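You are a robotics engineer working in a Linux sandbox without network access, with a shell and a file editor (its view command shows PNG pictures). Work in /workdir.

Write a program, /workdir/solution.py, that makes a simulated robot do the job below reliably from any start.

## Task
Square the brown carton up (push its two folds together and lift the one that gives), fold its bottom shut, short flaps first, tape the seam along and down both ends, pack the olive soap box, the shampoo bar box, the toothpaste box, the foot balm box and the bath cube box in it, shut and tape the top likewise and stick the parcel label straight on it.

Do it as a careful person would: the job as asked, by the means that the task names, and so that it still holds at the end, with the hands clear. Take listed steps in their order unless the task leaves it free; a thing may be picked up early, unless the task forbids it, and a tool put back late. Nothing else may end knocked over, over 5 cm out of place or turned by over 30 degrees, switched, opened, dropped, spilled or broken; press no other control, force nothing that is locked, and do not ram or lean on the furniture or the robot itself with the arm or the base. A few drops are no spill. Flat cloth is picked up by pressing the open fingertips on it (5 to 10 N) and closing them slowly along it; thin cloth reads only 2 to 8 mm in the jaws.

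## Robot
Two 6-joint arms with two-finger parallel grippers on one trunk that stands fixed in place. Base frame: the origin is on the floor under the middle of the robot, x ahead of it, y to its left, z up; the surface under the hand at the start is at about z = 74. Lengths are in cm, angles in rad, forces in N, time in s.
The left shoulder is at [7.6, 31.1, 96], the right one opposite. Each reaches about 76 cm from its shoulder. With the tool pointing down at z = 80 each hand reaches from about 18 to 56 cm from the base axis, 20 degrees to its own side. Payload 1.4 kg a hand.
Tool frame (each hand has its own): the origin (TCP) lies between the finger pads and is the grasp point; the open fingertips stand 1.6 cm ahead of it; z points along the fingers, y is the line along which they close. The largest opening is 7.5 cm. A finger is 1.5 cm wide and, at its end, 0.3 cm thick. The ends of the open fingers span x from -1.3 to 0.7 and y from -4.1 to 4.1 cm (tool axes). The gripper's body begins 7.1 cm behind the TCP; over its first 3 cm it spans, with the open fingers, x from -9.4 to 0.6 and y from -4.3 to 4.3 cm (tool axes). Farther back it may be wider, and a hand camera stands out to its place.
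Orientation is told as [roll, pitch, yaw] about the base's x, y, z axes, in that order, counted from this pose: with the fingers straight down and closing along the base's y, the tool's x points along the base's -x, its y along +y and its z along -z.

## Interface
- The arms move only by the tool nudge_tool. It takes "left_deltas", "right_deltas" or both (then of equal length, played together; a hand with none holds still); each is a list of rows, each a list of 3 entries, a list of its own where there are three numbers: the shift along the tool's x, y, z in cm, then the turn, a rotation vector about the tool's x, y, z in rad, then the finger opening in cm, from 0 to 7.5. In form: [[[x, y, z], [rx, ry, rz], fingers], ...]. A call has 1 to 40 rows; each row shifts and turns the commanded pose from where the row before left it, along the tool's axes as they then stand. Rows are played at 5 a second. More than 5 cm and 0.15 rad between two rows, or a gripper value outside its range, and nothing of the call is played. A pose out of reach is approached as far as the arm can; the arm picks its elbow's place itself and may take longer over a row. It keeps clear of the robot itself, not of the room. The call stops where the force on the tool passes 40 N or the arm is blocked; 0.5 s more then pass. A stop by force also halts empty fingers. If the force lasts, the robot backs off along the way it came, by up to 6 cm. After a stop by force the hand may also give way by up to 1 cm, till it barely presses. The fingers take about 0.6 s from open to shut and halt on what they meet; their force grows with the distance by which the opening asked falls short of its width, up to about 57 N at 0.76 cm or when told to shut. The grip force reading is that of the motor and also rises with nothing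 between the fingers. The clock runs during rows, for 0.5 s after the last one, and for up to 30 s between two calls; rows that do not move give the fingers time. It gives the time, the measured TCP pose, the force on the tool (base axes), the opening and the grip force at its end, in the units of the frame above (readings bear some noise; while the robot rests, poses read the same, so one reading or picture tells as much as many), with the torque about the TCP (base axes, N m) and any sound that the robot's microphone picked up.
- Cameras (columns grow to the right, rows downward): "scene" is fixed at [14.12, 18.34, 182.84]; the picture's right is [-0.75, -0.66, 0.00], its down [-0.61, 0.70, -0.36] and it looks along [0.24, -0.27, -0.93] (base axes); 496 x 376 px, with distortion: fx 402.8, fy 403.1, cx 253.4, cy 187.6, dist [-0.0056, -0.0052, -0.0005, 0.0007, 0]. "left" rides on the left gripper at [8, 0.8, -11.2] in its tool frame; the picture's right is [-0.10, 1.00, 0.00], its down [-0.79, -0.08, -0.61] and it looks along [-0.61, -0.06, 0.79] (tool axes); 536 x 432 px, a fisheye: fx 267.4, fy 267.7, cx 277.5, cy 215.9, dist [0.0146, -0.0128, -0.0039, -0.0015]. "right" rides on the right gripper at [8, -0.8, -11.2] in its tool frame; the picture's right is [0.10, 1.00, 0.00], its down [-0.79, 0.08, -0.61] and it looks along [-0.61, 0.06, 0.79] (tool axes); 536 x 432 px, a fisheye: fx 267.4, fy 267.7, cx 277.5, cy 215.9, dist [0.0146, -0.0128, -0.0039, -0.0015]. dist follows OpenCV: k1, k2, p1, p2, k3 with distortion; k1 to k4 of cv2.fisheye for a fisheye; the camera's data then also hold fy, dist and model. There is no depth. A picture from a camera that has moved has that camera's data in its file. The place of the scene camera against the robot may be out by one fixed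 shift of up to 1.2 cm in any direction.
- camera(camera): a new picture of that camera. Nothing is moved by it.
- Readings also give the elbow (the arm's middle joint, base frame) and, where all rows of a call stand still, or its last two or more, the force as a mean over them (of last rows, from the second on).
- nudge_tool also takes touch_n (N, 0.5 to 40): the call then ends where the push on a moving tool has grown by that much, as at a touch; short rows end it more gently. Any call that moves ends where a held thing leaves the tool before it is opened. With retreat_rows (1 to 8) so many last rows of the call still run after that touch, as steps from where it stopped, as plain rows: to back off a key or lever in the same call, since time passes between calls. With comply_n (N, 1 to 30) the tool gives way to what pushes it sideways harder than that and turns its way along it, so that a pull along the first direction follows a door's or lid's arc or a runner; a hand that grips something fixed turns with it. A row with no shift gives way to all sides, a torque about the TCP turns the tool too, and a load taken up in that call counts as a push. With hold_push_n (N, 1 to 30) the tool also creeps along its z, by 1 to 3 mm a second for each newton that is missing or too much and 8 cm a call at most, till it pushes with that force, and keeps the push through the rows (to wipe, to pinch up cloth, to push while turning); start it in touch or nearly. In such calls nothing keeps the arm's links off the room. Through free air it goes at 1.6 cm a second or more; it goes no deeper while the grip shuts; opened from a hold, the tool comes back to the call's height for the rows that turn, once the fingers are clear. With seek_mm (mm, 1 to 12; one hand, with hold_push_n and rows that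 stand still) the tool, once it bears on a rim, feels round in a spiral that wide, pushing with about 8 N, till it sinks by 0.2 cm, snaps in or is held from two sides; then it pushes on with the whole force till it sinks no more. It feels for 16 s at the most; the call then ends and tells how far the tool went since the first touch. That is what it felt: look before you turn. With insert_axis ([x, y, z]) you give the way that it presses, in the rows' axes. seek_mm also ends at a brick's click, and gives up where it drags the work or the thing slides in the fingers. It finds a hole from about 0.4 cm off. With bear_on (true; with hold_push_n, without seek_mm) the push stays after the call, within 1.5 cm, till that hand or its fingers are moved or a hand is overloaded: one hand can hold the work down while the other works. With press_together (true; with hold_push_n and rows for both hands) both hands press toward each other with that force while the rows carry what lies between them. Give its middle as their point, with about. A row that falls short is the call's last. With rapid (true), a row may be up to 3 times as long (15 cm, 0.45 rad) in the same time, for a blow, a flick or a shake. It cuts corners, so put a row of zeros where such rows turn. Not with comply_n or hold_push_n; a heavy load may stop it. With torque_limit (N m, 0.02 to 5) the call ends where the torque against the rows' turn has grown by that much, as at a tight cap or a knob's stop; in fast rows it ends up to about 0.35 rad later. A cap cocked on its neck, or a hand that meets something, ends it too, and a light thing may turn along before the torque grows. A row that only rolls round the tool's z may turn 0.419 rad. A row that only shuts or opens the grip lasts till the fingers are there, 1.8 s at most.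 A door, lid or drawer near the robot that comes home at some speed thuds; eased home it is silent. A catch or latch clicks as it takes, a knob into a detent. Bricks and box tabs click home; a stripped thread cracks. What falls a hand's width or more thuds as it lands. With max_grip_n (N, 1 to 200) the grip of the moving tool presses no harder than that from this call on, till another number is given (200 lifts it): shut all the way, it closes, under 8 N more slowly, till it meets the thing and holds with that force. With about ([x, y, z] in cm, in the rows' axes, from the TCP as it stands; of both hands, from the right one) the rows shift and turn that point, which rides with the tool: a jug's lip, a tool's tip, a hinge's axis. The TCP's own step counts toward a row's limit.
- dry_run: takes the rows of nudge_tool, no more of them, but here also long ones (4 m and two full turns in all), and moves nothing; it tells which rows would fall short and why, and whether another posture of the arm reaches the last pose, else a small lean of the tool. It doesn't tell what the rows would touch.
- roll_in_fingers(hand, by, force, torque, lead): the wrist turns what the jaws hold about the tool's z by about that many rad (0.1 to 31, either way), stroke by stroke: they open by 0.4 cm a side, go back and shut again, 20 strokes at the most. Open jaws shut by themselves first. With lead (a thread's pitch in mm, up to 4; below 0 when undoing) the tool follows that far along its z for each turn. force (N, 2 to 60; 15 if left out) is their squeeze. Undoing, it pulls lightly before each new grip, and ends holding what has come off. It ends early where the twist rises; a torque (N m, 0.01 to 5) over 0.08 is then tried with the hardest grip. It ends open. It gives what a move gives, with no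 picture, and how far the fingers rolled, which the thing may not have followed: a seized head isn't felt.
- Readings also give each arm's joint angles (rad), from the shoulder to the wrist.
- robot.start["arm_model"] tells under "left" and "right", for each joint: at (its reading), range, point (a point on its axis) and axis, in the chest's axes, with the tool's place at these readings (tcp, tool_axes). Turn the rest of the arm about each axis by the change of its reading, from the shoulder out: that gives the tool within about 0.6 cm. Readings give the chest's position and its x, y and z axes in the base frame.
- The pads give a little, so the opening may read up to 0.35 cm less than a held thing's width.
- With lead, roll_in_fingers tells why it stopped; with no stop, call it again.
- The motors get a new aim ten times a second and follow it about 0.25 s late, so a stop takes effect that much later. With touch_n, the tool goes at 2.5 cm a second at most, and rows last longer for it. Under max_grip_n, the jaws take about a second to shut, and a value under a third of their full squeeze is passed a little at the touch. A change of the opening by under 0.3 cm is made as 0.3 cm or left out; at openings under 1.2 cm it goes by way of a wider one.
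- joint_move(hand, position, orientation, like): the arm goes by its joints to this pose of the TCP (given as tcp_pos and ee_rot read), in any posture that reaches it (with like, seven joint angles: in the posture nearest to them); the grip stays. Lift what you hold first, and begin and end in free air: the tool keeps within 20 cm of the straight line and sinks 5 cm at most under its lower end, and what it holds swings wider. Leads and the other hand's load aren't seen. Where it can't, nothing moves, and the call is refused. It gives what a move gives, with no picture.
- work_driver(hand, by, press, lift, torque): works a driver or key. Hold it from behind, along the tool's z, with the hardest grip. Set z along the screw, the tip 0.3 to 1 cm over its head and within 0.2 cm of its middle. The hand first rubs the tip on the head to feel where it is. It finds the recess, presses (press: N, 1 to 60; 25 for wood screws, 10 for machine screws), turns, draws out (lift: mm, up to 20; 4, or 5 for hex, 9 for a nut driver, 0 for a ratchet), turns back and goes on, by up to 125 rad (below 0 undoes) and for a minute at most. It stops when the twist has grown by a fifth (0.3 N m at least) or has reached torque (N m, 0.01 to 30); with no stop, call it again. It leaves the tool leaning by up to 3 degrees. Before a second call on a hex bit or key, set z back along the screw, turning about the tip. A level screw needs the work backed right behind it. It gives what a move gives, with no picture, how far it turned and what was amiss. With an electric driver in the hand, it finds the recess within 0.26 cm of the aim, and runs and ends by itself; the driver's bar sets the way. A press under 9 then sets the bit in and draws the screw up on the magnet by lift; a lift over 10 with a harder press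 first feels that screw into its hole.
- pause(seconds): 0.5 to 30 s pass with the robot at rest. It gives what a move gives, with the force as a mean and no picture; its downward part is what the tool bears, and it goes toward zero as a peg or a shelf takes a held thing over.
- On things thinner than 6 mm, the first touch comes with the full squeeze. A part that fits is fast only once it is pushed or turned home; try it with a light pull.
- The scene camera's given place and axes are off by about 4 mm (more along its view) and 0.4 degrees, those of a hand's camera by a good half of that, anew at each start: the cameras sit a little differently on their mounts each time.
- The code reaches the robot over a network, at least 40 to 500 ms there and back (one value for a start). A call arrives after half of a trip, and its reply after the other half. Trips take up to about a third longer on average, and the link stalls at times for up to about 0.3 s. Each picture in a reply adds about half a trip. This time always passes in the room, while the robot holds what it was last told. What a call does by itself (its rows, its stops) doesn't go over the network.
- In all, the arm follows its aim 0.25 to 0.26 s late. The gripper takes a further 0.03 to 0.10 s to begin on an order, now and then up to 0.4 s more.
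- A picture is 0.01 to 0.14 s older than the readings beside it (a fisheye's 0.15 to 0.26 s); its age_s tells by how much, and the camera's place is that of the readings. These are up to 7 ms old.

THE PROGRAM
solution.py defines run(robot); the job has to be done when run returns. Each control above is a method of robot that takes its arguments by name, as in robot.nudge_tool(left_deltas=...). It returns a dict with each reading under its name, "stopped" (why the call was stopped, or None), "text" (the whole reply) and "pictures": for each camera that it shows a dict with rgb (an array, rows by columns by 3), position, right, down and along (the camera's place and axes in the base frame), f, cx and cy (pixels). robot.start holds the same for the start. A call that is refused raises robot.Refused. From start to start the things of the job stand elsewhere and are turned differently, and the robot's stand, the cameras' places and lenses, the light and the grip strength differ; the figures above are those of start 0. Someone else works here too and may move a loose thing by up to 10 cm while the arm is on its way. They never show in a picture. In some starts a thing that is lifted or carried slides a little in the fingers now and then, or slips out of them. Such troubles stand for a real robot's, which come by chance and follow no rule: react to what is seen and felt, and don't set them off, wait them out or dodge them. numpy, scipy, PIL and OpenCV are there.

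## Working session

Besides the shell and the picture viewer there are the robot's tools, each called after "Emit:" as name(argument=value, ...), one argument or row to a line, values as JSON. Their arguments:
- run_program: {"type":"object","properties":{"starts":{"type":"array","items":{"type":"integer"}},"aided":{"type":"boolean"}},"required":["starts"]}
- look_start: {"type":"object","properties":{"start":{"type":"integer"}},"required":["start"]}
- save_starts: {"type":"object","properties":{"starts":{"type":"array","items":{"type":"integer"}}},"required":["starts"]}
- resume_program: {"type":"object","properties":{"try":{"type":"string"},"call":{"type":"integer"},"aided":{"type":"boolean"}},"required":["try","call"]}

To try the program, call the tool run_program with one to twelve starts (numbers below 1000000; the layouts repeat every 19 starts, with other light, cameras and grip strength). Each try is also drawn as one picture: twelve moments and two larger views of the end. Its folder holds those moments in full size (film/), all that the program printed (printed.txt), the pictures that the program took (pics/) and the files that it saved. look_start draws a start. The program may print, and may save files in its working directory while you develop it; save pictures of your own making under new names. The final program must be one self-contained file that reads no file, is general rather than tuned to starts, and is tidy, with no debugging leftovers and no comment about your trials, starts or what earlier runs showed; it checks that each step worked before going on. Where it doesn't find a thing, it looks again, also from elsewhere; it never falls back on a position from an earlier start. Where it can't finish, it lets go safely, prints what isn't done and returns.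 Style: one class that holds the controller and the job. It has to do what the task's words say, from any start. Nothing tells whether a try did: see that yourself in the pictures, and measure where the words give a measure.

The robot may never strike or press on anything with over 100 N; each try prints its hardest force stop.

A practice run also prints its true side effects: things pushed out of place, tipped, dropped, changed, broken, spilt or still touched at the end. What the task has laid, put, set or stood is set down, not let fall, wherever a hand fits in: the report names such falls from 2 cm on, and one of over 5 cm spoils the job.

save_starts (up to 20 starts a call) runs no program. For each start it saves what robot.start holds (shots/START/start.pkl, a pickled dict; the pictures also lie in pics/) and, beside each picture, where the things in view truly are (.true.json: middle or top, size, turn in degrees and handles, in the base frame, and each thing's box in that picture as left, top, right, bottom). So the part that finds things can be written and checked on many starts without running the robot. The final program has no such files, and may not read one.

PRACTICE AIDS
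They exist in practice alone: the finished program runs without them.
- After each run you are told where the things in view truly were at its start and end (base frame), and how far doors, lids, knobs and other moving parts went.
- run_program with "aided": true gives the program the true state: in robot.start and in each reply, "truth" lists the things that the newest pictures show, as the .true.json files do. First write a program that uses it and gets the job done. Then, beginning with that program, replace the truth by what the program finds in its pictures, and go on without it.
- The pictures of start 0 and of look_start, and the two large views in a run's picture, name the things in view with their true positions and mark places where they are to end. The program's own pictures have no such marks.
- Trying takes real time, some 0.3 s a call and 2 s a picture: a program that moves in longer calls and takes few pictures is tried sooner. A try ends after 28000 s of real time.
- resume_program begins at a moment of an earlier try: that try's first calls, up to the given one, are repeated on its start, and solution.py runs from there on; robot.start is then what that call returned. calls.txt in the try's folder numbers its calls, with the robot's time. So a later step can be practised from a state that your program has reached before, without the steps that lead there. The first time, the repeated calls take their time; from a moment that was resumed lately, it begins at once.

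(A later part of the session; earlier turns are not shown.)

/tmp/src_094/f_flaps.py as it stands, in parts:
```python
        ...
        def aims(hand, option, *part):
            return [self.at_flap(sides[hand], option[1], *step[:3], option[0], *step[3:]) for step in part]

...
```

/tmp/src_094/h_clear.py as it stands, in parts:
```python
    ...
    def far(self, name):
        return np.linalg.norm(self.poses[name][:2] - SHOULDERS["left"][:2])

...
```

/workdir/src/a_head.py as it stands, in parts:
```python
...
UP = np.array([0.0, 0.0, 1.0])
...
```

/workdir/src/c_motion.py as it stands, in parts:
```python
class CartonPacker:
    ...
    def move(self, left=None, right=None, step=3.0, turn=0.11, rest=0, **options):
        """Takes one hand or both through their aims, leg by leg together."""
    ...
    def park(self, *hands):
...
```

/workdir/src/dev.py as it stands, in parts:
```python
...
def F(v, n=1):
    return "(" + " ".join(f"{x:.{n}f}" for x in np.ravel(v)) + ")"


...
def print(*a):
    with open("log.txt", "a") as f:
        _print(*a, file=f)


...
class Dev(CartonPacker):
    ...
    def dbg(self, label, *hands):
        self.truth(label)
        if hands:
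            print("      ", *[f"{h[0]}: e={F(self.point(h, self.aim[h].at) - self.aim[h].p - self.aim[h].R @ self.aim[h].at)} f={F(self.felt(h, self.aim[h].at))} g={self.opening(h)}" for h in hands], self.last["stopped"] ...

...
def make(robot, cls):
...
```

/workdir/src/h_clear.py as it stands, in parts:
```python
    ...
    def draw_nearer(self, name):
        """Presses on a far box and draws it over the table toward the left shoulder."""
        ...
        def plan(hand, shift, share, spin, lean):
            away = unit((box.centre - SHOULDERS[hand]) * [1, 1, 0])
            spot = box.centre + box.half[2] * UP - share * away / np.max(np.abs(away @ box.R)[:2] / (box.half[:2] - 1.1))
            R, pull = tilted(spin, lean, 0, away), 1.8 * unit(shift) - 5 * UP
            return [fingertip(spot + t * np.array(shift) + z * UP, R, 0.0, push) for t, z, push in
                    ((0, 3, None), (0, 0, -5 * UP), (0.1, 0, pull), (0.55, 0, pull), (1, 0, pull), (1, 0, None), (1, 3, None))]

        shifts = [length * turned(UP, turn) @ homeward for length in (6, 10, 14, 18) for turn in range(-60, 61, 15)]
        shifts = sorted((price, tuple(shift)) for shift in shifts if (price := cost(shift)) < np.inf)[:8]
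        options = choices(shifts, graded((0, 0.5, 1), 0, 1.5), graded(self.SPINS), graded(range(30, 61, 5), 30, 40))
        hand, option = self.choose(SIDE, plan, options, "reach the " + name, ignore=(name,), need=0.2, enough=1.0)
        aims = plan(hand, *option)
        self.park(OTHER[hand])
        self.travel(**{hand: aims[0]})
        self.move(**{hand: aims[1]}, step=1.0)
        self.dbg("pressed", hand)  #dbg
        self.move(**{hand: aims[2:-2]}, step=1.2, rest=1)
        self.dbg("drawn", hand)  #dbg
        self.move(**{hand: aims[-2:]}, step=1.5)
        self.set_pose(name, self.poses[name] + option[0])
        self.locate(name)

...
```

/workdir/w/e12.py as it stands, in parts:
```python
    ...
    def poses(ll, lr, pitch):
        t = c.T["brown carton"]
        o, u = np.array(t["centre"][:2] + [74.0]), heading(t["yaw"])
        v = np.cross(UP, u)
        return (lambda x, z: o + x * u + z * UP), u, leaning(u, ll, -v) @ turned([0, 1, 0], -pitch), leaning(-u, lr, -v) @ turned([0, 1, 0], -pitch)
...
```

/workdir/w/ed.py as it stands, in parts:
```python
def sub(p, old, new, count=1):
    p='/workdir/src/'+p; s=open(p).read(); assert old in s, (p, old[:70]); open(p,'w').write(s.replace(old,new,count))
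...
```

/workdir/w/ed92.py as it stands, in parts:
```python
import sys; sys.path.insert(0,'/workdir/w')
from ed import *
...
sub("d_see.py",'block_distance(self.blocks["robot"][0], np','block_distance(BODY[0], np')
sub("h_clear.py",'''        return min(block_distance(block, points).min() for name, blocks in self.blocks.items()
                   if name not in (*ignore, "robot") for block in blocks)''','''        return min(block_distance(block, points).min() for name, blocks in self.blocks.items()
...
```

```bash
cd /workdir; cat src/g_boxes.py src/y_job.py src/z_run.py; cat w/e42.py; cat build.py
```

```text
    # ---------------------------------------------------------------- the boxes

    @staticmethod
    def box_grip(box, quarter, pitch, offset, twist=0.0):
        """The tool's pose at a box, and the box's width between the fingers."""
        x = turned(UP, 90 * quarter) @ box.R[:, 0]
        R = turned(UP, twist) @ leaning(x, pitch, x)
        spot = box.centre + offset * x + (box.half[2] - 0.3) * UP
        return Aim(spot, R, 7.5), 2 * box.half[1 - quarter % 2]

    @staticmethod
    def before(aim, share):
        """An aim on the way to a grip, from which the hand's camera sees the box."""
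        return aim._replace(p=aim.p + share * (2.5 * UP - 5.5 * aim.R[:, 2]))

    @staticmethod
    def as_load(box, aim):
        r = box.half.min()
        spread = [np.linspace(r - half, half - r, int(half / r + 0.99)) for half in box.half]
        centres = (box.centre + np.array(list(itertools.product(*spread))) @ box.R.T - aim.p) @ aim.R
        return Load(np.column_stack([centres, np.full(len(centres), r + 0.2)]), (box.centre - aim.p) @ aim.R, 0.7)

    def box_grips(self, name, hand, loosely=False):
        """The ways in which a hand can take a box, the best first; loosely, also near its end or askew."""
        box = self.blocks[name][0]

        def plan(_, *option):
            aim, past = (self.box_grip(box, *option[:3], times * option[3])[0] for times in (1, 2))
            return [self.before(aim, 1.0), self.before(aim, 0.5), past, aim, aim._replace(p=aim.p + 6 * UP)]

        spare = min(box.half[0] - 1.6, 2.6)
        offsets, twists = (-spare, 0, spare), (0,)
        if loosely:
            offsets += (min(box.half[0] - 1.1, 4.0), -min(box.half[0] - 1.1, 4.0))
            twists += () if self.tries % 2 else (-15, 15) + (-24, 24) * int(box.half[1] < 2)
        options = choices(graded((0, 1, 2, 3) if box.half[0] < 3 else (0, 2)), graded(range(-55, 21, 5), -20, 200),
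                          graded(offsets, 0, 10), graded(twists, 0, 25))
        options = [(cost, grip) for cost, grip in options if not grip[3] or grip[1] >= -50 and abs(grip[2]) <= spare]
        return self.ranked(hand, plan, options, (name,), need=0.2, enough=1.0, count=8 if loosely else len(options))

    def pick(self, hand, name, grip):
        """Takes a box and lifts it. One that stays askew in the fingers is first turned straight on the table."""
        aim = self.box_grip(self.blocks[name][0], *grip)[0]
        self.travel(**{hand: self.before(aim, 1.0)}, rest=2)
        self.confirm(name, hand)
        if self.sizes[name] != BOXES[name]:
            raise Trouble(f"the {name} stands on edge")
        box = self.blocks[name][0]
        aim, width = self.box_grip(box, *grip)
        self.move(**{hand: [self.before(aim, 0.6), aim]}, step=2.0)
        self.come_down(hand)
        self.fingers(hand, 0.0, rest=5, max_grip_n=14)
        if grip[3] and self.opening(hand) > width + 0.2:
            self.move(**{hand: self.box_grip(box, *grip[:3], 2 * grip[3])[0]._replace(gap=0.0)}, rest=1)
            self.fingers(hand, 7.5)
            self.move(**{hand: aim}, rest=1)
            self.fingers(hand, 0.0, rest=5)
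        self.dbg("picked " + name, hand)  #dbg
        if not -0.8 < self.opening(hand) - width < 0.6:
            raise Trouble(f"the {name} is not in the fingers")
        self.held[hand], self.carrying[hand] = self.as_load(box, self.box_grip(box, *grip[:3])[0]), (name, grip)
        del self.blocks[name]
        out = max(17.5 - corners([box])[:, 0].min(), 0) * AHEAD
        self.move(**{hand: [self.shifted(hand, out + z * UP) for z in (0.7, 6)]}, step=2.0)

    def let_go(self, hand, name, box, gap):
        self.held[hand] = self.carrying[hand] = None
        self.fingers(hand, gap)
        self.blocks[name], self.poses[name] = [box], np.array([*box.centre[:2], bearing(box.R[:, 0])])

    def pack(self, name):
        """Sets a box down at its place in the carton, leaning so that the hand keeps to the carton's middle."""
        hand, box = "left", self.blocks[name][0]
        along, side, inner, roll, height = PLACES[name]
        _, d, across = self.seam()
        floor = np.array([*self.carton.centre[:2], TABLE + 2 * CARD + height])

        def setting(grip, tilt, up, share=1.0, back=0.0):
            aim, width = self.box_grip(box, *grip[:3])
            lying = turned(UP, bearing(d) - bearing(box.R[:, 0]) - 90 * grip[0])
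            turn = turned(d, -side * roll * share) @ turned(across, tilt) @ lying
            low = ((corners([box]) - box.centre) @ turn[2]).min()
            aside = side * (inner + width / 2) * across
            centre = floor + (along - back) * d + share * aside * np.cos(np.radians(1.6 * roll)) + (up - low) * UP
            flat = Block(floor + along * d + aside + box.half[2] * UP, lying @ box.R, box.half)
            return Aim(centre + turn @ (aim.p - box.centre), turn @ aim.R, width + 1.1), flat

        def plan(_, grip, tilt, back):
            return [setting(grip, tilt, *step)[0] for step in
                    ((0.1,), (2, 1, back), (4.5, 1, back), (7.5, 0.75, back), (10.5, 0.5, back), (19.3 - height, 0.3, back))]

        grips = [(-score, option) for score, option, _ in self.box_grips(name, hand) if min(along, option[2]) < 0]
        options = choices(grips, graded((-8, -4, 0, 4, 8, 12), 0, 40), graded((0, -0.8), 0, 10))
        option = self.choose([hand], plan, options, "pack the " + name, ignore=("carton", *BOXES), need=-0.5, enough=3)[1]
        aims = plan(hand, *option)
        print("      clear", [self.nearest(hand, a) for a in aims], "tcp", F([(aims[0].p - floor) @ v for v in (d, across, UP)]))  #dbg
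        self.pick(hand, name, option[0])
        carried = [aim._replace(gap=0.0) for aim in aims]
        self.approach(left=carried[-1])
        for k in (4, 3, 2, 1, 0):
            self.move(left=carried[k], step=2.0)
            high = self.pose(hand)[0][2] - aims[k].p[2]
            if high > 1.6:
                break
        self.dbg("set " + name, hand)  #dbg
        if high > 1.6 and self.pose(hand)[0][2] - aims[0].p[2] > 2.4 + 0.3 * self.tries:
            self.move(left=carried[min(k + 2, 5):], step=2.0)
            raise Trouble(f"the {name} does not go down into the carton")
        if high > 1.0:
            self.move(left=self.shifted(hand, (high - 0.5) * UP))
        self.let_go(hand, name, setting(*option[:2], 0)[1], aims[0].gap)
        self.move(left=[self.shifted(hand, 2.5 * UP), *aims[3:]])

    def contents(self):
        """What shows in the open carton from above: tint and light on a grid at the height of the boxes."""
        view = self.see_carton()
        top, d, across = self.seam()
        if any(self.look_at("left", top - 7 * UP, far, slant=13) for far in (38, 42)):
            view = self.look("left")
        along, aside = np.meshgrid(np.arange(-10.5, 10.6, 0.5), np.arange(-7.0, 7.1, 0.5))
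        pixels = project(view, top - 7 * UP + along[..., None] * d + aside[..., None] * across)
        return np.stack([sampled(layer, pixels) for layer in (view.tint[..., 0], view.tint[..., 1], 0.4 * view.light)], -1)

    @staticmethod
    def lying(name, spot, turn):
        """A box on a spot of the table, turned so far from pointing at the left shoulder."""
        return level_block(*spot[:2], TABLE + BOXES[name][2] / 2, BOXES[name], bearing(spot - SHOULDERS["left"]) + turn)

    def free_places(self, hand, name, within=68):
        """Where a hand may set a box down, so near to the left shoulder, and what it costs. The left hand keeps off
        the site and leaves places for the other boxes; the right one keeps within the reach of both."""
        site = self.work_room()
        waiting = [other for other in BOXES if other != name and self.in_the_way(other, site)]

        def cost(spot, turn):
            box, far = self.lying(name, spot, turn), {each: np.linalg.norm((spot - SHOULDERS[each])[:2]) for each in SIDE}
            points = outline([box], 3.0)
            if far["left"] > within or hand == "left" and min(block_distance(block, points).min() for block in site) < 1.2:
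                return np.inf
            margin, room = self.table_margin(corners([box])[::2, :2]), self.room(points, (name,))
            return np.inf if margin < 1 or room < 1 else (
                max(6 - room, 0) ** 2 / 9 + abs(turn) / 60 + max(6 - margin, 0) / 3
                + (abs(far["left"] - 42) if hand == "left" else max(far.values()) - 45) / 12)

        places = [(price, (tuple(spot), turn)) for spot in self.spots for turn in (0, -30, 30, -60, 60)
                  if (price := cost(spot, turn)) < 8]
        straight = np.array([spot for _, (spot, turn) in places if not turn]).reshape(-1, 3)
        for k, (price, place) in enumerate(places if hand == "left" and len(straight) else ()):
            spoilt = np.mean(block_distance(self.lying(name, *place), straight) < 5)
            places[k] = price + 6 * len(waiting) * spoilt, place
        return sorted(places)[:60]

    def put_aside(self, hand, name, places):
        """Sets a box down at the best of these places."""
        box = level_block(*self.poses[name][:2], TABLE + BOXES[name][2] / 2, BOXES[name], self.poses[name][2])

        def setting(grip, spot, turn, half):
            aim, flat = self.box_grip(box, *grip[:3])[0], self.lying(name, spot, turn + half - 90 * (grip[0] % 2))
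            return Aim(flat.centre + flat.R @ box.R.T @ (aim.p - box.centre), flat.R @ box.R.T @ aim.R, 7.5), flat

        def plan(_, grip, place, half):
            aim = setting(grip, *place, half)[0]
            return [aim, aim._replace(p=aim.p + 6 * UP)]

        if self.held[hand]:
            grips = [(0.0, self.carrying[hand][1])]
        else:
            grips = [(-score, option) for score, option, _ in self.box_grips(name, hand, loosely=True)]
        options = choices(grips, places, graded((0, 180)))
        with self.unloaded(hand):
            option = self.choose([hand], plan, options, "move the " + name, ignore=(name,), need=0.3, enough=1.0)[1]
        if not self.held[hand]:
            self.pick(hand, name, option[0])
        down, over = plan(hand, *option)
        self.travel(**{hand: over._replace(gap=0.0)})
        self.move(**{hand: down._replace(gap=0.0)}, step=2.0)
        self.let_go(hand, name, setting(option[0], *option[1], option[2])[1], 7.5)
        self.move(**{hand: over})
        self.dbg_thing(name, self.poses[name])  #dbg

    # ---------------------------------------------------------------- the job

    def withdraw(self):
        """Sets down what the hands carry, lets go of all else and takes the hands away."""
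        def back_off(hand, *shifts):
            for by in shifts:
                with contextlib.suppress(Trouble):
                    return self.move(**{hand: self.shifted(hand, by)}, step=1.5)

        for hand in SIDE:
            if self.carrying[hand] and self.carrying[hand][0] == "carton":
                self.carrying[hand] = None
                back_off(hand, -3.0 * UP)
            if self.carrying[hand] and self.carrying[hand][0] != "label" and self.opening(hand) < 1.2:
                self.held[hand] = self.carrying[hand] = None
        for hand in sorted(SIDE, key=lambda hand: not self.carrying[hand]):
            self.take_up(hand)
            if self.carrying[hand]:
                back_off(hand, 10 * UP, 6 * UP, 3 * UP)
            elif not self.is_parked(hand):
                self.fingers(hand, min(self.opening(hand) + 2.5, 7.5) if self.opening(hand) > 0.1 else 0.0)
                back_off(hand, 2 * UP - 4 * self.aim[hand].R[:, 2], 5 * UP, 4 * UP + 3 * AHEAD)
        self.park(*(hand for hand in SIDE if not self.carrying[hand]))
        for hand in SIDE:
            if self.carrying[hand] and self.carrying[hand][0] == "gun":
                self.lay_gun(self.poses["gun"])
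            elif self.carrying[hand] and self.carrying[hand][0] in BOXES:
                self.park(hand)
                view = self.look("scene")
                for name in set(BOXES) - {*self.packed, self.carrying[hand][0]}:
                    self.find(name, view)
                self.put_aside(hand, self.carrying[hand][0], self.free_places(hand, self.carrying[hand][0]))
        self.park()

    def look_over(self):
        """Finds the carton and the loose things anew."""
        if self.table is None:
            return
        if self.carton.shear < 10:
            self.locate("flat")
            view = self.look("scene")
        else:
            standing = self.carton.R[2, 2] > 0.5 and (max(self.carton.flaps) > 0 or self.packed)
            view = self.see_carton(*part_shut(self.carton) if standing else tumbled(self.carton))
        for name in ("gun", *BOXES):
            if name not in self.packed and not (name in self.blocks and self.refine(name, view, self.poses[name])):
                self.locate(name, view)

    def make_room(self):
        """Takes the gun and the boxes out of the carton's way."""
        self.ready_gun()
        self.clear_site(wait=True)
        self.place_flat()
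        self.clear_site()

    def open_carton(self):
        """Squares the carton up and stands it on the site with its bottom flaps on top."""
        for _ in range(8):
            tube, (place, yaw) = self.carton, self.site("fold")
            if tube.R[2, 2] > 0.5:
                if abs(tube.shear - 90) < 4:
                    return
                self.shear_square(place, yaw)
            elif tube.shear > 22:
                self.stand_up(place, yaw + 12)
            else:
                if self.tries:
                    self.make_room()
                self.place_flat()
                self.square_up()
            self.see_carton(tube)
        raise Trouble("the carton does not stay square")

    def bring_to(self, name):
        for _ in range(4):
            if self.is_at(name):
                return
            tube = self.carton
            self.swing_round(*self.site(name))
            self.see_carton(tube)

    def fold_shut(self):
        """Folds the flaps at the upper end, the short ones first."""
        self.let_flaps_up()
        if max(self.carton.flaps[1::2]) < 20:
            self.bring_to("fold")
            most = min(152 + 4 * self.tries, 160)
            self.shut_short_flaps(left=most, right=108 if self.carton.shut else most)
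            self.see_carton()
            self.bring_to("tape")
        self.shut_long_flaps()
        self.see_carton(*part_shut(self.carton))
        self.creased = True

    def tape_shut(self):
        """Tapes the seam at the upper end."""
        if not self.creased:
            if min(self.carton.flaps) > 80 and self.taped():
                return
            self.fold_shut()
        self.locate("gun")
        self.ready_gun()
        self.take_gun()
        try:
            self.tape()
        finally:
            self.keep_clear_of(self.carton._replace(flaps=(90, 50, 90, 50)))
        self.park("left")
        self.lay_gun(self.poses["gun"])
        if not self.taped():
            self.let_flaps_up()
            raise Trouble("the tape does not lie along the seam and down both ends")

    def turn_over(self):
        """Stands the carton on its taped bottom."""
        if not self.carton.shut:
            self.note(self.carton._replace(R=self.carton.R * [1, -1, -1], shear=90.0, shut=True, flaps=(0, 0, 0, 0)))
        for _ in range(5):
            if self.carton.R[2, 2] > 0.5:
                return
            if self.carton.R[2, 2] < -0.5:
                self.tip_over()
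            else:
                self.stand_up(*self.site("pack"))
            self.see_carton(*tumbled(self.carton))
        raise Trouble("the carton does not come to stand on its bottom")

    def pack_box(self, name):
        """Packs a box, and sees that it lies in the carton."""
        self.clear_site()
        self.bring_to("pack")
        before, mishap = self.contents(), None
        try:
            try:
                self.pack(name)
            except NoWay:
                self.fetch(name, 56)
                self.pack(name)
        except Trouble as trouble:
            mishap = trouble
            self.withdraw()
        changed = ndimage.binary_opening(np.linalg.norm(self.contents() - before, axis=-1) > 0.2, iterations=2)
        print("   changed", changed.sum() / 4)  #dbg
        self.park()
        if changed.sum() < 30 and (mishap or self.find(name, self.look("scene"))):
            raise mishap or Trouble(f"the {name} is not in the carton")
        self.packed.append(name)
        self.dbg_packed()  #dbg

    def stick_label(self):
        """Sticks the label on, and sees that it lies straight."""
        if self.carrying["right"] or not self.label_shows():
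            if not self.carrying["right"]:
                self.take_label()
            self.lay_label()
            if not self.label_shows():
                raise Trouble("the label is not on the carton")
        self.press_label()
        self.see_carton()
        if not self.label_shows():
            raise Trouble("the label does not stay on the carton")
        askew = abs(wrapped(self.poses["label"][2] - bearing(self.carton.R[:, 0]), 180))
        if askew > 8:
            print(f"The label has stuck {askew:.0f} degrees askew.")

    def attempt(self, step):
        """Does a step. After a trouble it lets go, looks again and takes the step up anew. Tells whether it is done."""
        self.body_margin = 0.0
        for self.tries in range(5):
            try:
                if self.tries:
                    self.withdraw()
                    self.look_over()
                step()
                return True
            except (Trouble, self.robot.Refused) as trouble:
                self.dbg_trouble(trouble)  #dbg
                print(f"Trouble: {trouble}.")
        return False

    def steps(self):
        return [("find the things", self.survey), ("make room", self.make_room),
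                ("square the carton up", self.open_carton), ("fold the bottom shut", self.fold_shut),
                ("tape the bottom", self.tape_shut), ("turn the carton over", self.turn_over),
                *((f"pack the {name}", functools.partial(self.pack_box, name)) for name in PLACES),
                ("fold the top shut", self.fold_shut), ("tape the top", self.tape_shut),
                ("put the tape gun back", self.return_gun), ("stick the label on", self.stick_label)]

    def run(self):
        """Does the steps in their order; where one cannot be done, it leaves things safe and says what is left."""
        steps = self.steps()
        for k, (_, step) in enumerate(steps):
            if not self.attempt(step):
                self.attempt(self.withdraw)
                if self.gun_home is not None and step != self.return_gun:
                    self.attempt(self.return_gun)
                print("Not done: " + "; ".join(what for what, _ in steps[k:]) + ".")
                return
        print("The carton is packed, taped and labelled.")


def run(robot):
    CartonPacker(robot).run()

def run(robot):
    stages(robot)
"""usage: build.py extra.py [state.pkl]   (dev build)  |  build.py final"""
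import sys, glob, base64, zlib, pickle
parts = sorted(glob.glob('/workdir/src/[a-y]_*.py'))
s = "".join(open(p).read() for p in parts)
if sys.argv[1] == 'final':
    s += open('/workdir/src/z_run.py').read()
    s = ''.join(l for l in s.splitlines(True) if '#dbg' not in l)
else:
    st = ''
    if len(sys.argv) > 2:
        raw = open(sys.argv[2], 'rb').read()
        st = base64.b64encode(zlib.compress(raw)).decode()
        print('resume at call', pickle.loads(raw)[:2])
    s += open('/workdir/src/dev.py').read() + f"\nSTATE = '{st}'\n" + open(sys.argv[1]).read()
compile(s, 'solution.py', 'exec')
open('/workdir/solution.py', 'w').write(s)
```

```bash
cd /workdir; cat src/dev.py | sed -n 1,250p | cut -c1-170 | grep -n "def " ; sed -n '/^def make/,$p' src/dev.py; cat > w/e53.py <<'E'

def run(robot):
    c, _ = make(robot, Dev)
    for name in ("bath cube box", "foot balm box"):
        print("BEFORE", name, F(c.poses[name]), c.far(name))
        try:
            c.draw_nearer(name)
        except Trouble as t:
            print("TROUBLE", t)
        print("AFTER", name, F(c.poses[name]), c.far(name))
        c.park()
E
python3 build.py w/e53.py runs/095_start317/state_survey.pkl
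```

```text
6:def F(v, n=1):
12:def print(*a):
18:    def __init__(self, robot, n):
22:    def __getattr__(self, name):
23:        def call(**k):
43:    def play(self, rows, options):
60:    def warn(self, text):
63:    def say(self, hand, label="", at=TIP):
68:    def truth(self, label="", cam=None, quiet=False):
83:    def dbg(self, label, *hands):
88:    def dbg_tips(self, what, fold, u):
92:    def dbg_roller(self, step):
98:    def dbg_pictures(self):
108:    def true_carton(self, E):
133:    def look(self, camera):
139:    def true_of(self, name):
145:    def off(self, name, pose):
152:    def dbg_found(self, name, view, score, support, pose):
155:    def dbg_thing(self, name, pose):
158:    def flap_angles(self):
163:    def dbg_carton(self, view, E, t, support, agree, scores):
174:    def dbg_label(self, what):
180:    def dbg_trouble(self, e):
184:    def dbg_packed(self):
187:    def nearest(self, hand, aim, names=("walls", "short flaps", "long flaps")):
193:    def true_boxes(self):
200:    def mark(self, name):
207:def revive(x):
217:def make(robot, cls):
231:def stages(robot, last="label"):
def make(robot, cls):
    if STATE:
        n, name, state, last = pickle.loads(zlib.decompress(base64.b64decode(STATE)))
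        c = cls.__new__(cls)
        c.robot, c.last = Counting(robot, n), last
        c.__dict__.update(sizes=dict(BOXES), parked=dict.fromkeys(SIDE, PARKED), creased=False, roller_offset=0.0, roller_trim=0.0, scene_shift=np.zeros(3), body_margin=0.0)
        c.__dict__.update(revive(state)); c.blocks.pop('robot', None)
        return c, name
    return cls(Counting(robot, 0)), None


NAMES = "survey room open fold1 tape1 turn p1 p2 p3 p4 p5 fold2 tape2 gun label".split()


def stages(robot, last="label"):
    c, stage = make(robot, Dev)
    import time
    for name, (_, step) in list(zip(NAMES, c.steps()))[NAMES.index(stage) + 1 if stage else 0:NAMES.index(last) + 1]:
        c.stage = name
        try:
            if not c.attempt(step):
                _print("gave up", name); return c
        except Exception:
            print(traceback.format_exc()); _print("crash", name, c.robot.n); return c
        c.mark(name); print("   cpu", round(time.process_time()))
    _print("done")
    return c
resume at call (50, 'survey')
```

Emit:
resume_program(
  try="095_start317",
  call=50,
  aided=true,
)

```text
start 317: the program ran to its end; ended at 169 s after 12 calls; force stops 0; side effects: none; picture: runs/098_start317/film.png
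truly, at the start (base frame, cm): brown carton middle [44.2, -6.5, 74.2], turned -82.0 degrees; olive soap box middle [48.7, 33.0, 75.5], turned -101.0 degrees; brown carton inside top [39.8, -7.1, 82.3], turned -82.0 degrees; shampoo bar box middle [38.2, 35.6, 75.5], turned -175.0 degrees; toothpaste box middle [44.3, 16.3, 75.5], turned 161.0 degrees; foot balm box middle [66.6, -17.0, 75.8], turned 125.0 degrees; bath cube box middle [66.2, 1.9, 75.6], turned -72.0 degrees; parcel label middle [68.5, -32.9, 81.5], turned -111.0 degrees; brown carton right bottom flap middle [38.5, -27.0, 74.5], turned to -0.0 degrees (shut 90.0, open 0.0); brown carton left bottom flap middle [35.1, -4.3, 74.8], turned to 0.0 degrees (shut 90.0, open 0.0); brown carton back bottom flap middle [37.6, -23.6, 75.1], turned to 0.0 degrees (shut 90.0, open 0.0); brown carton left wall middle [43.7, -3.0, 74.8], turned to 2.0 degrees (shut 90.0, open 0.0); brown carton front bottom flap middle [35.2, -7.8, 74.2], turned to 0.0 degrees (shut 90.0, open 0.0); blue tape gun middle [54.1, -52.8, 76.9], turned 7.0 degrees; brown carton back wall middle [46.6, -22.3, 75.1], turned to 178.0 degrees (shut 90.0, open 0.0); brown carton left top flap middle [52.4, -1.7, 74.8], turned to 0.0 degrees (shut 90.0, open 0.0)
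truly, at the end (base frame, cm): brown carton middle [44.2, -6.5, 74.2], turned -82.0 degrees; olive soap box middle [48.7, 33.0, 75.5], turned -101.0 degrees; brown carton inside top [39.8, -7.1, 82.3], turned -82.0 degrees; shampoo bar box middle [38.2, 35.6, 75.5], turned -175.0 degrees; toothpaste box middle [44.3, 16.3, 75.5], turned 161.0 degrees; foot balm box middle [63.0, -4.0, 75.8], turned 125.0 degrees; bath cube box middle [65.3, 7.3, 75.6], turned -72.0 degrees; parcel label middle [68.5, -32.9, 81.5], turned -111.0 degrees
truly, parts that move: brown carton right bottom flap turns from 90 (shut) to 0 (open) degrees: -0 at the start, -0 to -0 on the way, -0 at the end; brown carton left bottom flap turns from 90 (shut) to 0 (open) degrees: 0 at the start, 0 to 0 on the way, 0 at the end; brown carton back bottom flap turns from 90 (shut) to 0 (open) degrees: 0 at the start, 0 to 0 on the way, 0 at the end; brown carton left wall turns from 90 (shut) to 0 (open) degrees: 2 at the start, 2 to 2 on the way, 2 at the end; brown carton front bottom flap turns from 90 (shut) to 0 (open) degrees: 0 at the start, 0 to 0 on the way, 0 at the end; brown carton back wall turns from 90 (shut) to 0 (open) degrees: 178 at the start, 178 to 178 on the way, 178 at the end; brown carton left top flap turns from 90 (shut) to 0 (open) degrees: 0 at the start, 0 to 0 on the way, 0 at the end; brown carton front top flap turns from 90 (shut) to 0 (open) degrees: 0 at the start, 0 to 0 on the way, 0 at the end
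```

```bash
cd /workdir; cut -c1-260 runs/098_start317/log.txt | head -60
```

```text
BEFORE bath cube box (66.5 2.7 108.2) 66.38349246051088
   choose reach the bath cube box [(-1.25, 'left', ((-8.18, 11.36, 0.0), 0, 90, 45)), (-1.12, 'right', ((-8.18, 11.36, 0.0), 0, 90, 40))]
   !! near right -0.1 bath cube box in draw_nearer<run<<module>
  T52 pressed wall=2  ([44.2, -6.5, 74.2], -82.0, 0) 
       r: e=(-1.9 -1.2 -2.5) f=(2.2 1.7 -4.5) g=0.0 
   !! near right -0.1 bath cube box in draw_nearer<run<<module>
  T53 drawn wall=2  ([44.2, -6.5, 74.2], -82.0, 0) 
       r: e=(-0.2 -2.8 -2.3) f=(-0.5 4.9 -4.8) g=0.0 
   find[56s] bath cu 0.52/0.91/(0.0) (65 8 108) err (0.2 0.8 -0.1)
AFTER bath cube box (65.5 8.1 107.9) 63.40941831463645
BEFORE foot balm box (66.9 -16.2 38.0) 76.38442726146368
   choose reach the foot balm box [(-4.29, 'right', ((-5.42, 12.90, 0.0), 0, 90, 30))]
   !! near right -0.0 foot balm box in draw_nearer<run<<module>
  T58 pressed wall=2  ([44.2, -6.5, 74.2], -82.0, 0) 
       r: e=(-0.7 -0.4 0.1) f=(2.9 1.6 -7.6) g=0.0 
   !! near right -0.0 foot balm box in draw_nearer<run<<module>
  T59 drawn wall=2  ([44.2, -6.5, 74.2], -82.0, 0) 
       r: e=(0.3 -0.0 0.4) f=(-0.4 1.6 -5.6) g=0.0 
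   find[62s] foot ba 0.70/0.94/(-0.0) (63 -3 37) err (0.1 0.8 2.0)
AFTER foot balm box (63.1 -3.2 37.0) 66.10122310140828
```

```bash
cd /workdir; cat > w/ed93.py <<'E'
import sys; sys.path.insert(0,'/workdir/w')
from ed import *
sub('h_clear.py', "((0, 3, None), (0, 0, -5 * UP), (0.1, 0, pull), (0.55, 0, pull), (1, 0, pull), (1, 0, None), (1, 3, None))]",
 "((0, 3, None), (0, -0.5, None), (0, 0, -5 * UP), (0.1, 0, pull), (0.55, 0, pull), (1, 0, pull), (1, 0, None), (1, 3, None))]")
sub('h_clear.py', """        self.move(**{hand: aims[1]}, step=1.0)
        self.dbg("pressed", hand)  #dbg
        self.move(**{hand: aims[2:-2]}, step=1.2, rest=1)""", """        self.move(**{hand: aims[1]}, step=1.0, rest=2)
        self.dbg("touched", hand)  #dbg
        self.move(**{hand: aims[2]}, step=1.0)
        self.dbg("pressed", hand)  #dbg
        self.move(**{hand: aims[3:-2]}, step=1.2, rest=1)""")
E
w/py ed93.py; python3 build.py w/e53.py runs/095_start317/state_survey.pkl
```

```text
resume at call (50, 'survey')
```

Emit:
resume_program(
  try="095_start317",
  call=50,
  aided=true,
)

```text
start 317: the program ran to its end; ended at 172 s after 14 calls; force stops 0; side effects: none; picture: runs/099_start317/film.png
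truly, at the start (base frame, cm): brown carton middle [44.2, -6.5, 74.2], turned -82.0 degrees; olive soap box middle [48.7, 33.0, 75.5], turned -101.0 degrees; brown carton inside top [39.8, -7.1, 82.3], turned -82.0 degrees; shampoo bar box middle [38.2, 35.6, 75.5], turned -175.0 degrees; toothpaste box middle [44.3, 16.3, 75.5], turned 161.0 degrees; foot balm box middle [66.6, -17.0, 75.8], turned 125.0 degrees; bath cube box middle [66.2, 1.9, 75.6], turned -72.0 degrees; parcel label middle [68.5, -32.9, 81.5], turned -111.0 degrees; brown carton right bottom flap middle [38.5, -27.0, 74.5], turned to -0.0 degrees (shut 90.0, open 0.0); brown carton left bottom flap middle [35.1, -4.3, 74.8], turned to 0.0 degrees (shut 90.0, open 0.0); brown carton back bottom flap middle [37.6, -23.6, 75.1], turned to 0.0 degrees (shut 90.0, open 0.0); brown carton left wall middle [43.7, -3.0, 74.8], turned to 2.0 degrees (shut 90.0, open 0.0); brown carton front bottom flap middle [35.2, -7.8, 74.2], turned to 0.0 degrees (shut 90.0, open 0.0); blue tape gun middle [54.1, -52.8, 76.9], turned 7.0 degrees; brown carton back wall middle [46.6, -22.3, 75.1], turned to 178.0 degrees (shut 90.0, open 0.0); brown carton left top flap middle [52.4, -1.7, 74.8], turned to 0.0 degrees (shut 90.0, open 0.0)
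truly, at the end (base frame, cm): olive soap box middle [48.7, 33.0, 75.5], turned -101.0 degrees; brown carton inside top [39.8, -7.1, 82.3], turned -82.0 degrees; shampoo bar box middle [38.2, 35.6, 75.5], turned -175.0 degrees; toothpaste box middle [44.3, 16.3, 75.5], turned 161.0 degrees; foot balm box middle [61.6, -4.2, 75.8], turned 125.0 degrees; bath cube box middle [65.3, 7.3, 75.6], turned -72.0 degrees; parcel label middle [68.5, -32.9, 81.5], turned -111.0 degrees
truly, parts that move: brown carton right bottom flap turns from 90 (shut) to 0 (open) degrees: -0 at the start, -0 to -0 on the way, -0 at the end; brown carton left bottom flap turns from 90 (shut) to 0 (open) degrees: 0 at the start, 0 to 0 on the way, 0 at the end; brown carton back bottom flap turns from 90 (shut) to 0 (open) degrees: 0 at the start, 0 to 0 on the way, 0 at the end; brown carton left wall turns from 90 (shut) to 0 (open) degrees: 2 at the start, 2 to 2 on the way, 2 at the end; brown carton front bottom flap turns from 90 (shut) to 0 (open) degrees: 0 at the start, 0 to 0 on the way, 0 at the end; brown carton back wall turns from 90 (shut) to 0 (open) degrees: 178 at the start, 178 to 178 on the way, 178 at the end; brown carton left top flap turns from 90 (shut) to 0 (open) degrees: 0 at the start, 0 to 0 on the way, 0 at the end; brown carton front top flap turns from 90 (shut) to 0 (open) degrees: 0 at the start, 0 to 0 on the way, 0 at the end
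```

```bash
cd /workdir; cut -c1-260 runs/099_start317/log.txt | head -60; ls runs/099_start317/film | head -20
```

```text
BEFORE bath cube box (66.5 2.7 108.2) 66.38349246051088
   choose reach the bath cube box [(-1.25, 'left', ((-8.18, 11.36, 0.0), 0, 90, 45)), (-1.12, 'right', ((-8.18, 11.36, 0.0), 0, 90, 40))]
   !! near right -0.6 bath cube box in draw_nearer<run<<module>
  T52 touched wall=2   ('in', [39.8, -7.1, 82.3], -82.0)
       r: e=(0.0 0.0 0.4) f=(0.9 0.9 -1.1) g=0.0 
   !! near right -0.5 bath cube box in draw_nearer<run<<module>
  T53 pressed wall=2   ('in', [39.8, -7.1, 82.3], -82.0)
       r: e=(-1.4 -0.8 -2.5) f=(0.2 0.0 -2.7) g=0.0 
   !! near right -0.1 bath cube box in draw_nearer<run<<module>
  T54 drawn wall=2   ('in', [39.8, -7.1, 82.3], -82.0)
       r: e=(-1.9 -0.8 -2.2) f=(0.9 2.9 -4.6) g=0.0 
   find[57s] bath cu 0.52/0.91/(0.0) (65 8 108) err (0.2 0.8 -0.3)
AFTER bath cube box (65.5 8.1 107.7) 63.40690267306883
BEFORE foot balm box (66.9 -16.2 38.0) 76.38442726146368
   choose reach the foot balm box [(-4.29, 'right', ((-5.42, 12.90, 0.0), 0, 90, 30))]
   !! near right -0.5 foot balm box in draw_nearer<run<<module>
  T59 touched wall=2   ('in', [39.8, -7.1, 82.3], -82.0)
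       r: e=(0.3 -0.2 0.9) f=(1.9 1.1 -2.6) g=0.0 
   !! near right -0.4 foot balm box in draw_nearer<run<<module>
  T60 pressed wall=2   ('in', [39.8, -7.1, 82.3], -82.0)
       r: e=(0.3 -0.2 0.2) f=(-0.0 0.2 -5.2) g=0.0 
   !! near right -0.0 foot balm box in draw_nearer<run<<module>
  T61 drawn wall=2   ('in', [39.8, -7.1, 82.3], -82.0)
       r: e=(0.3 0.0 0.4) f=(-0.9 1.5 -5.3) g=0.0 
   find[64s] foot ba 0.70/0.94/(-0.0) (62 -3 37) err (0.1 0.8 2.4)
AFTER foot balm box (61.7 -3.4 37.4) 64.98571639016365
00_125s.png
01_125s.png
02_132s.png
03_132s.png
04_140s.png
05_149s.png
06_150s.png
07_158s.png
08_171s.png
09_171s.png
10_172s.png
11_172s.png
```

```bash
cd /workdir; python3 -c "
from PIL import Image
ims=[Image.open(f'runs/099_start317/film/{n}.png') for n in ('02_132s','04_140s','05_149s','07_158s')]
print(ims[0].size)
w,h=ims[0].size
m=Image.new('RGB',(2*w,2*h))
for k,i in enumerate(ims): m.paste(i,((k%2)*w,(k//2)*h))
m.save('w/m.png')"; cat runs/099_start317/calls.txt | cut -c1-150 | tail -16
```

```text
(640, 400)
49 125.0 s nudge_tool
50 125.2 s camera
51 132.2 s nudge_tool
52 134.1 s nudge_tool
53 136.2 s nudge_tool
54 140.1 s nudge_tool
55 142.2 s nudge_tool
56 149.3 s nudge_tool
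57 149.6 s camera
58 155.9 s nudge_tool
59 157.7 s nudge_tool
60 159.4 s nudge_tool
61 163.4 s nudge_tool
62 165.4 s nudge_tool
63 171.4 s nudge_tool
64 171.6 s camera
```

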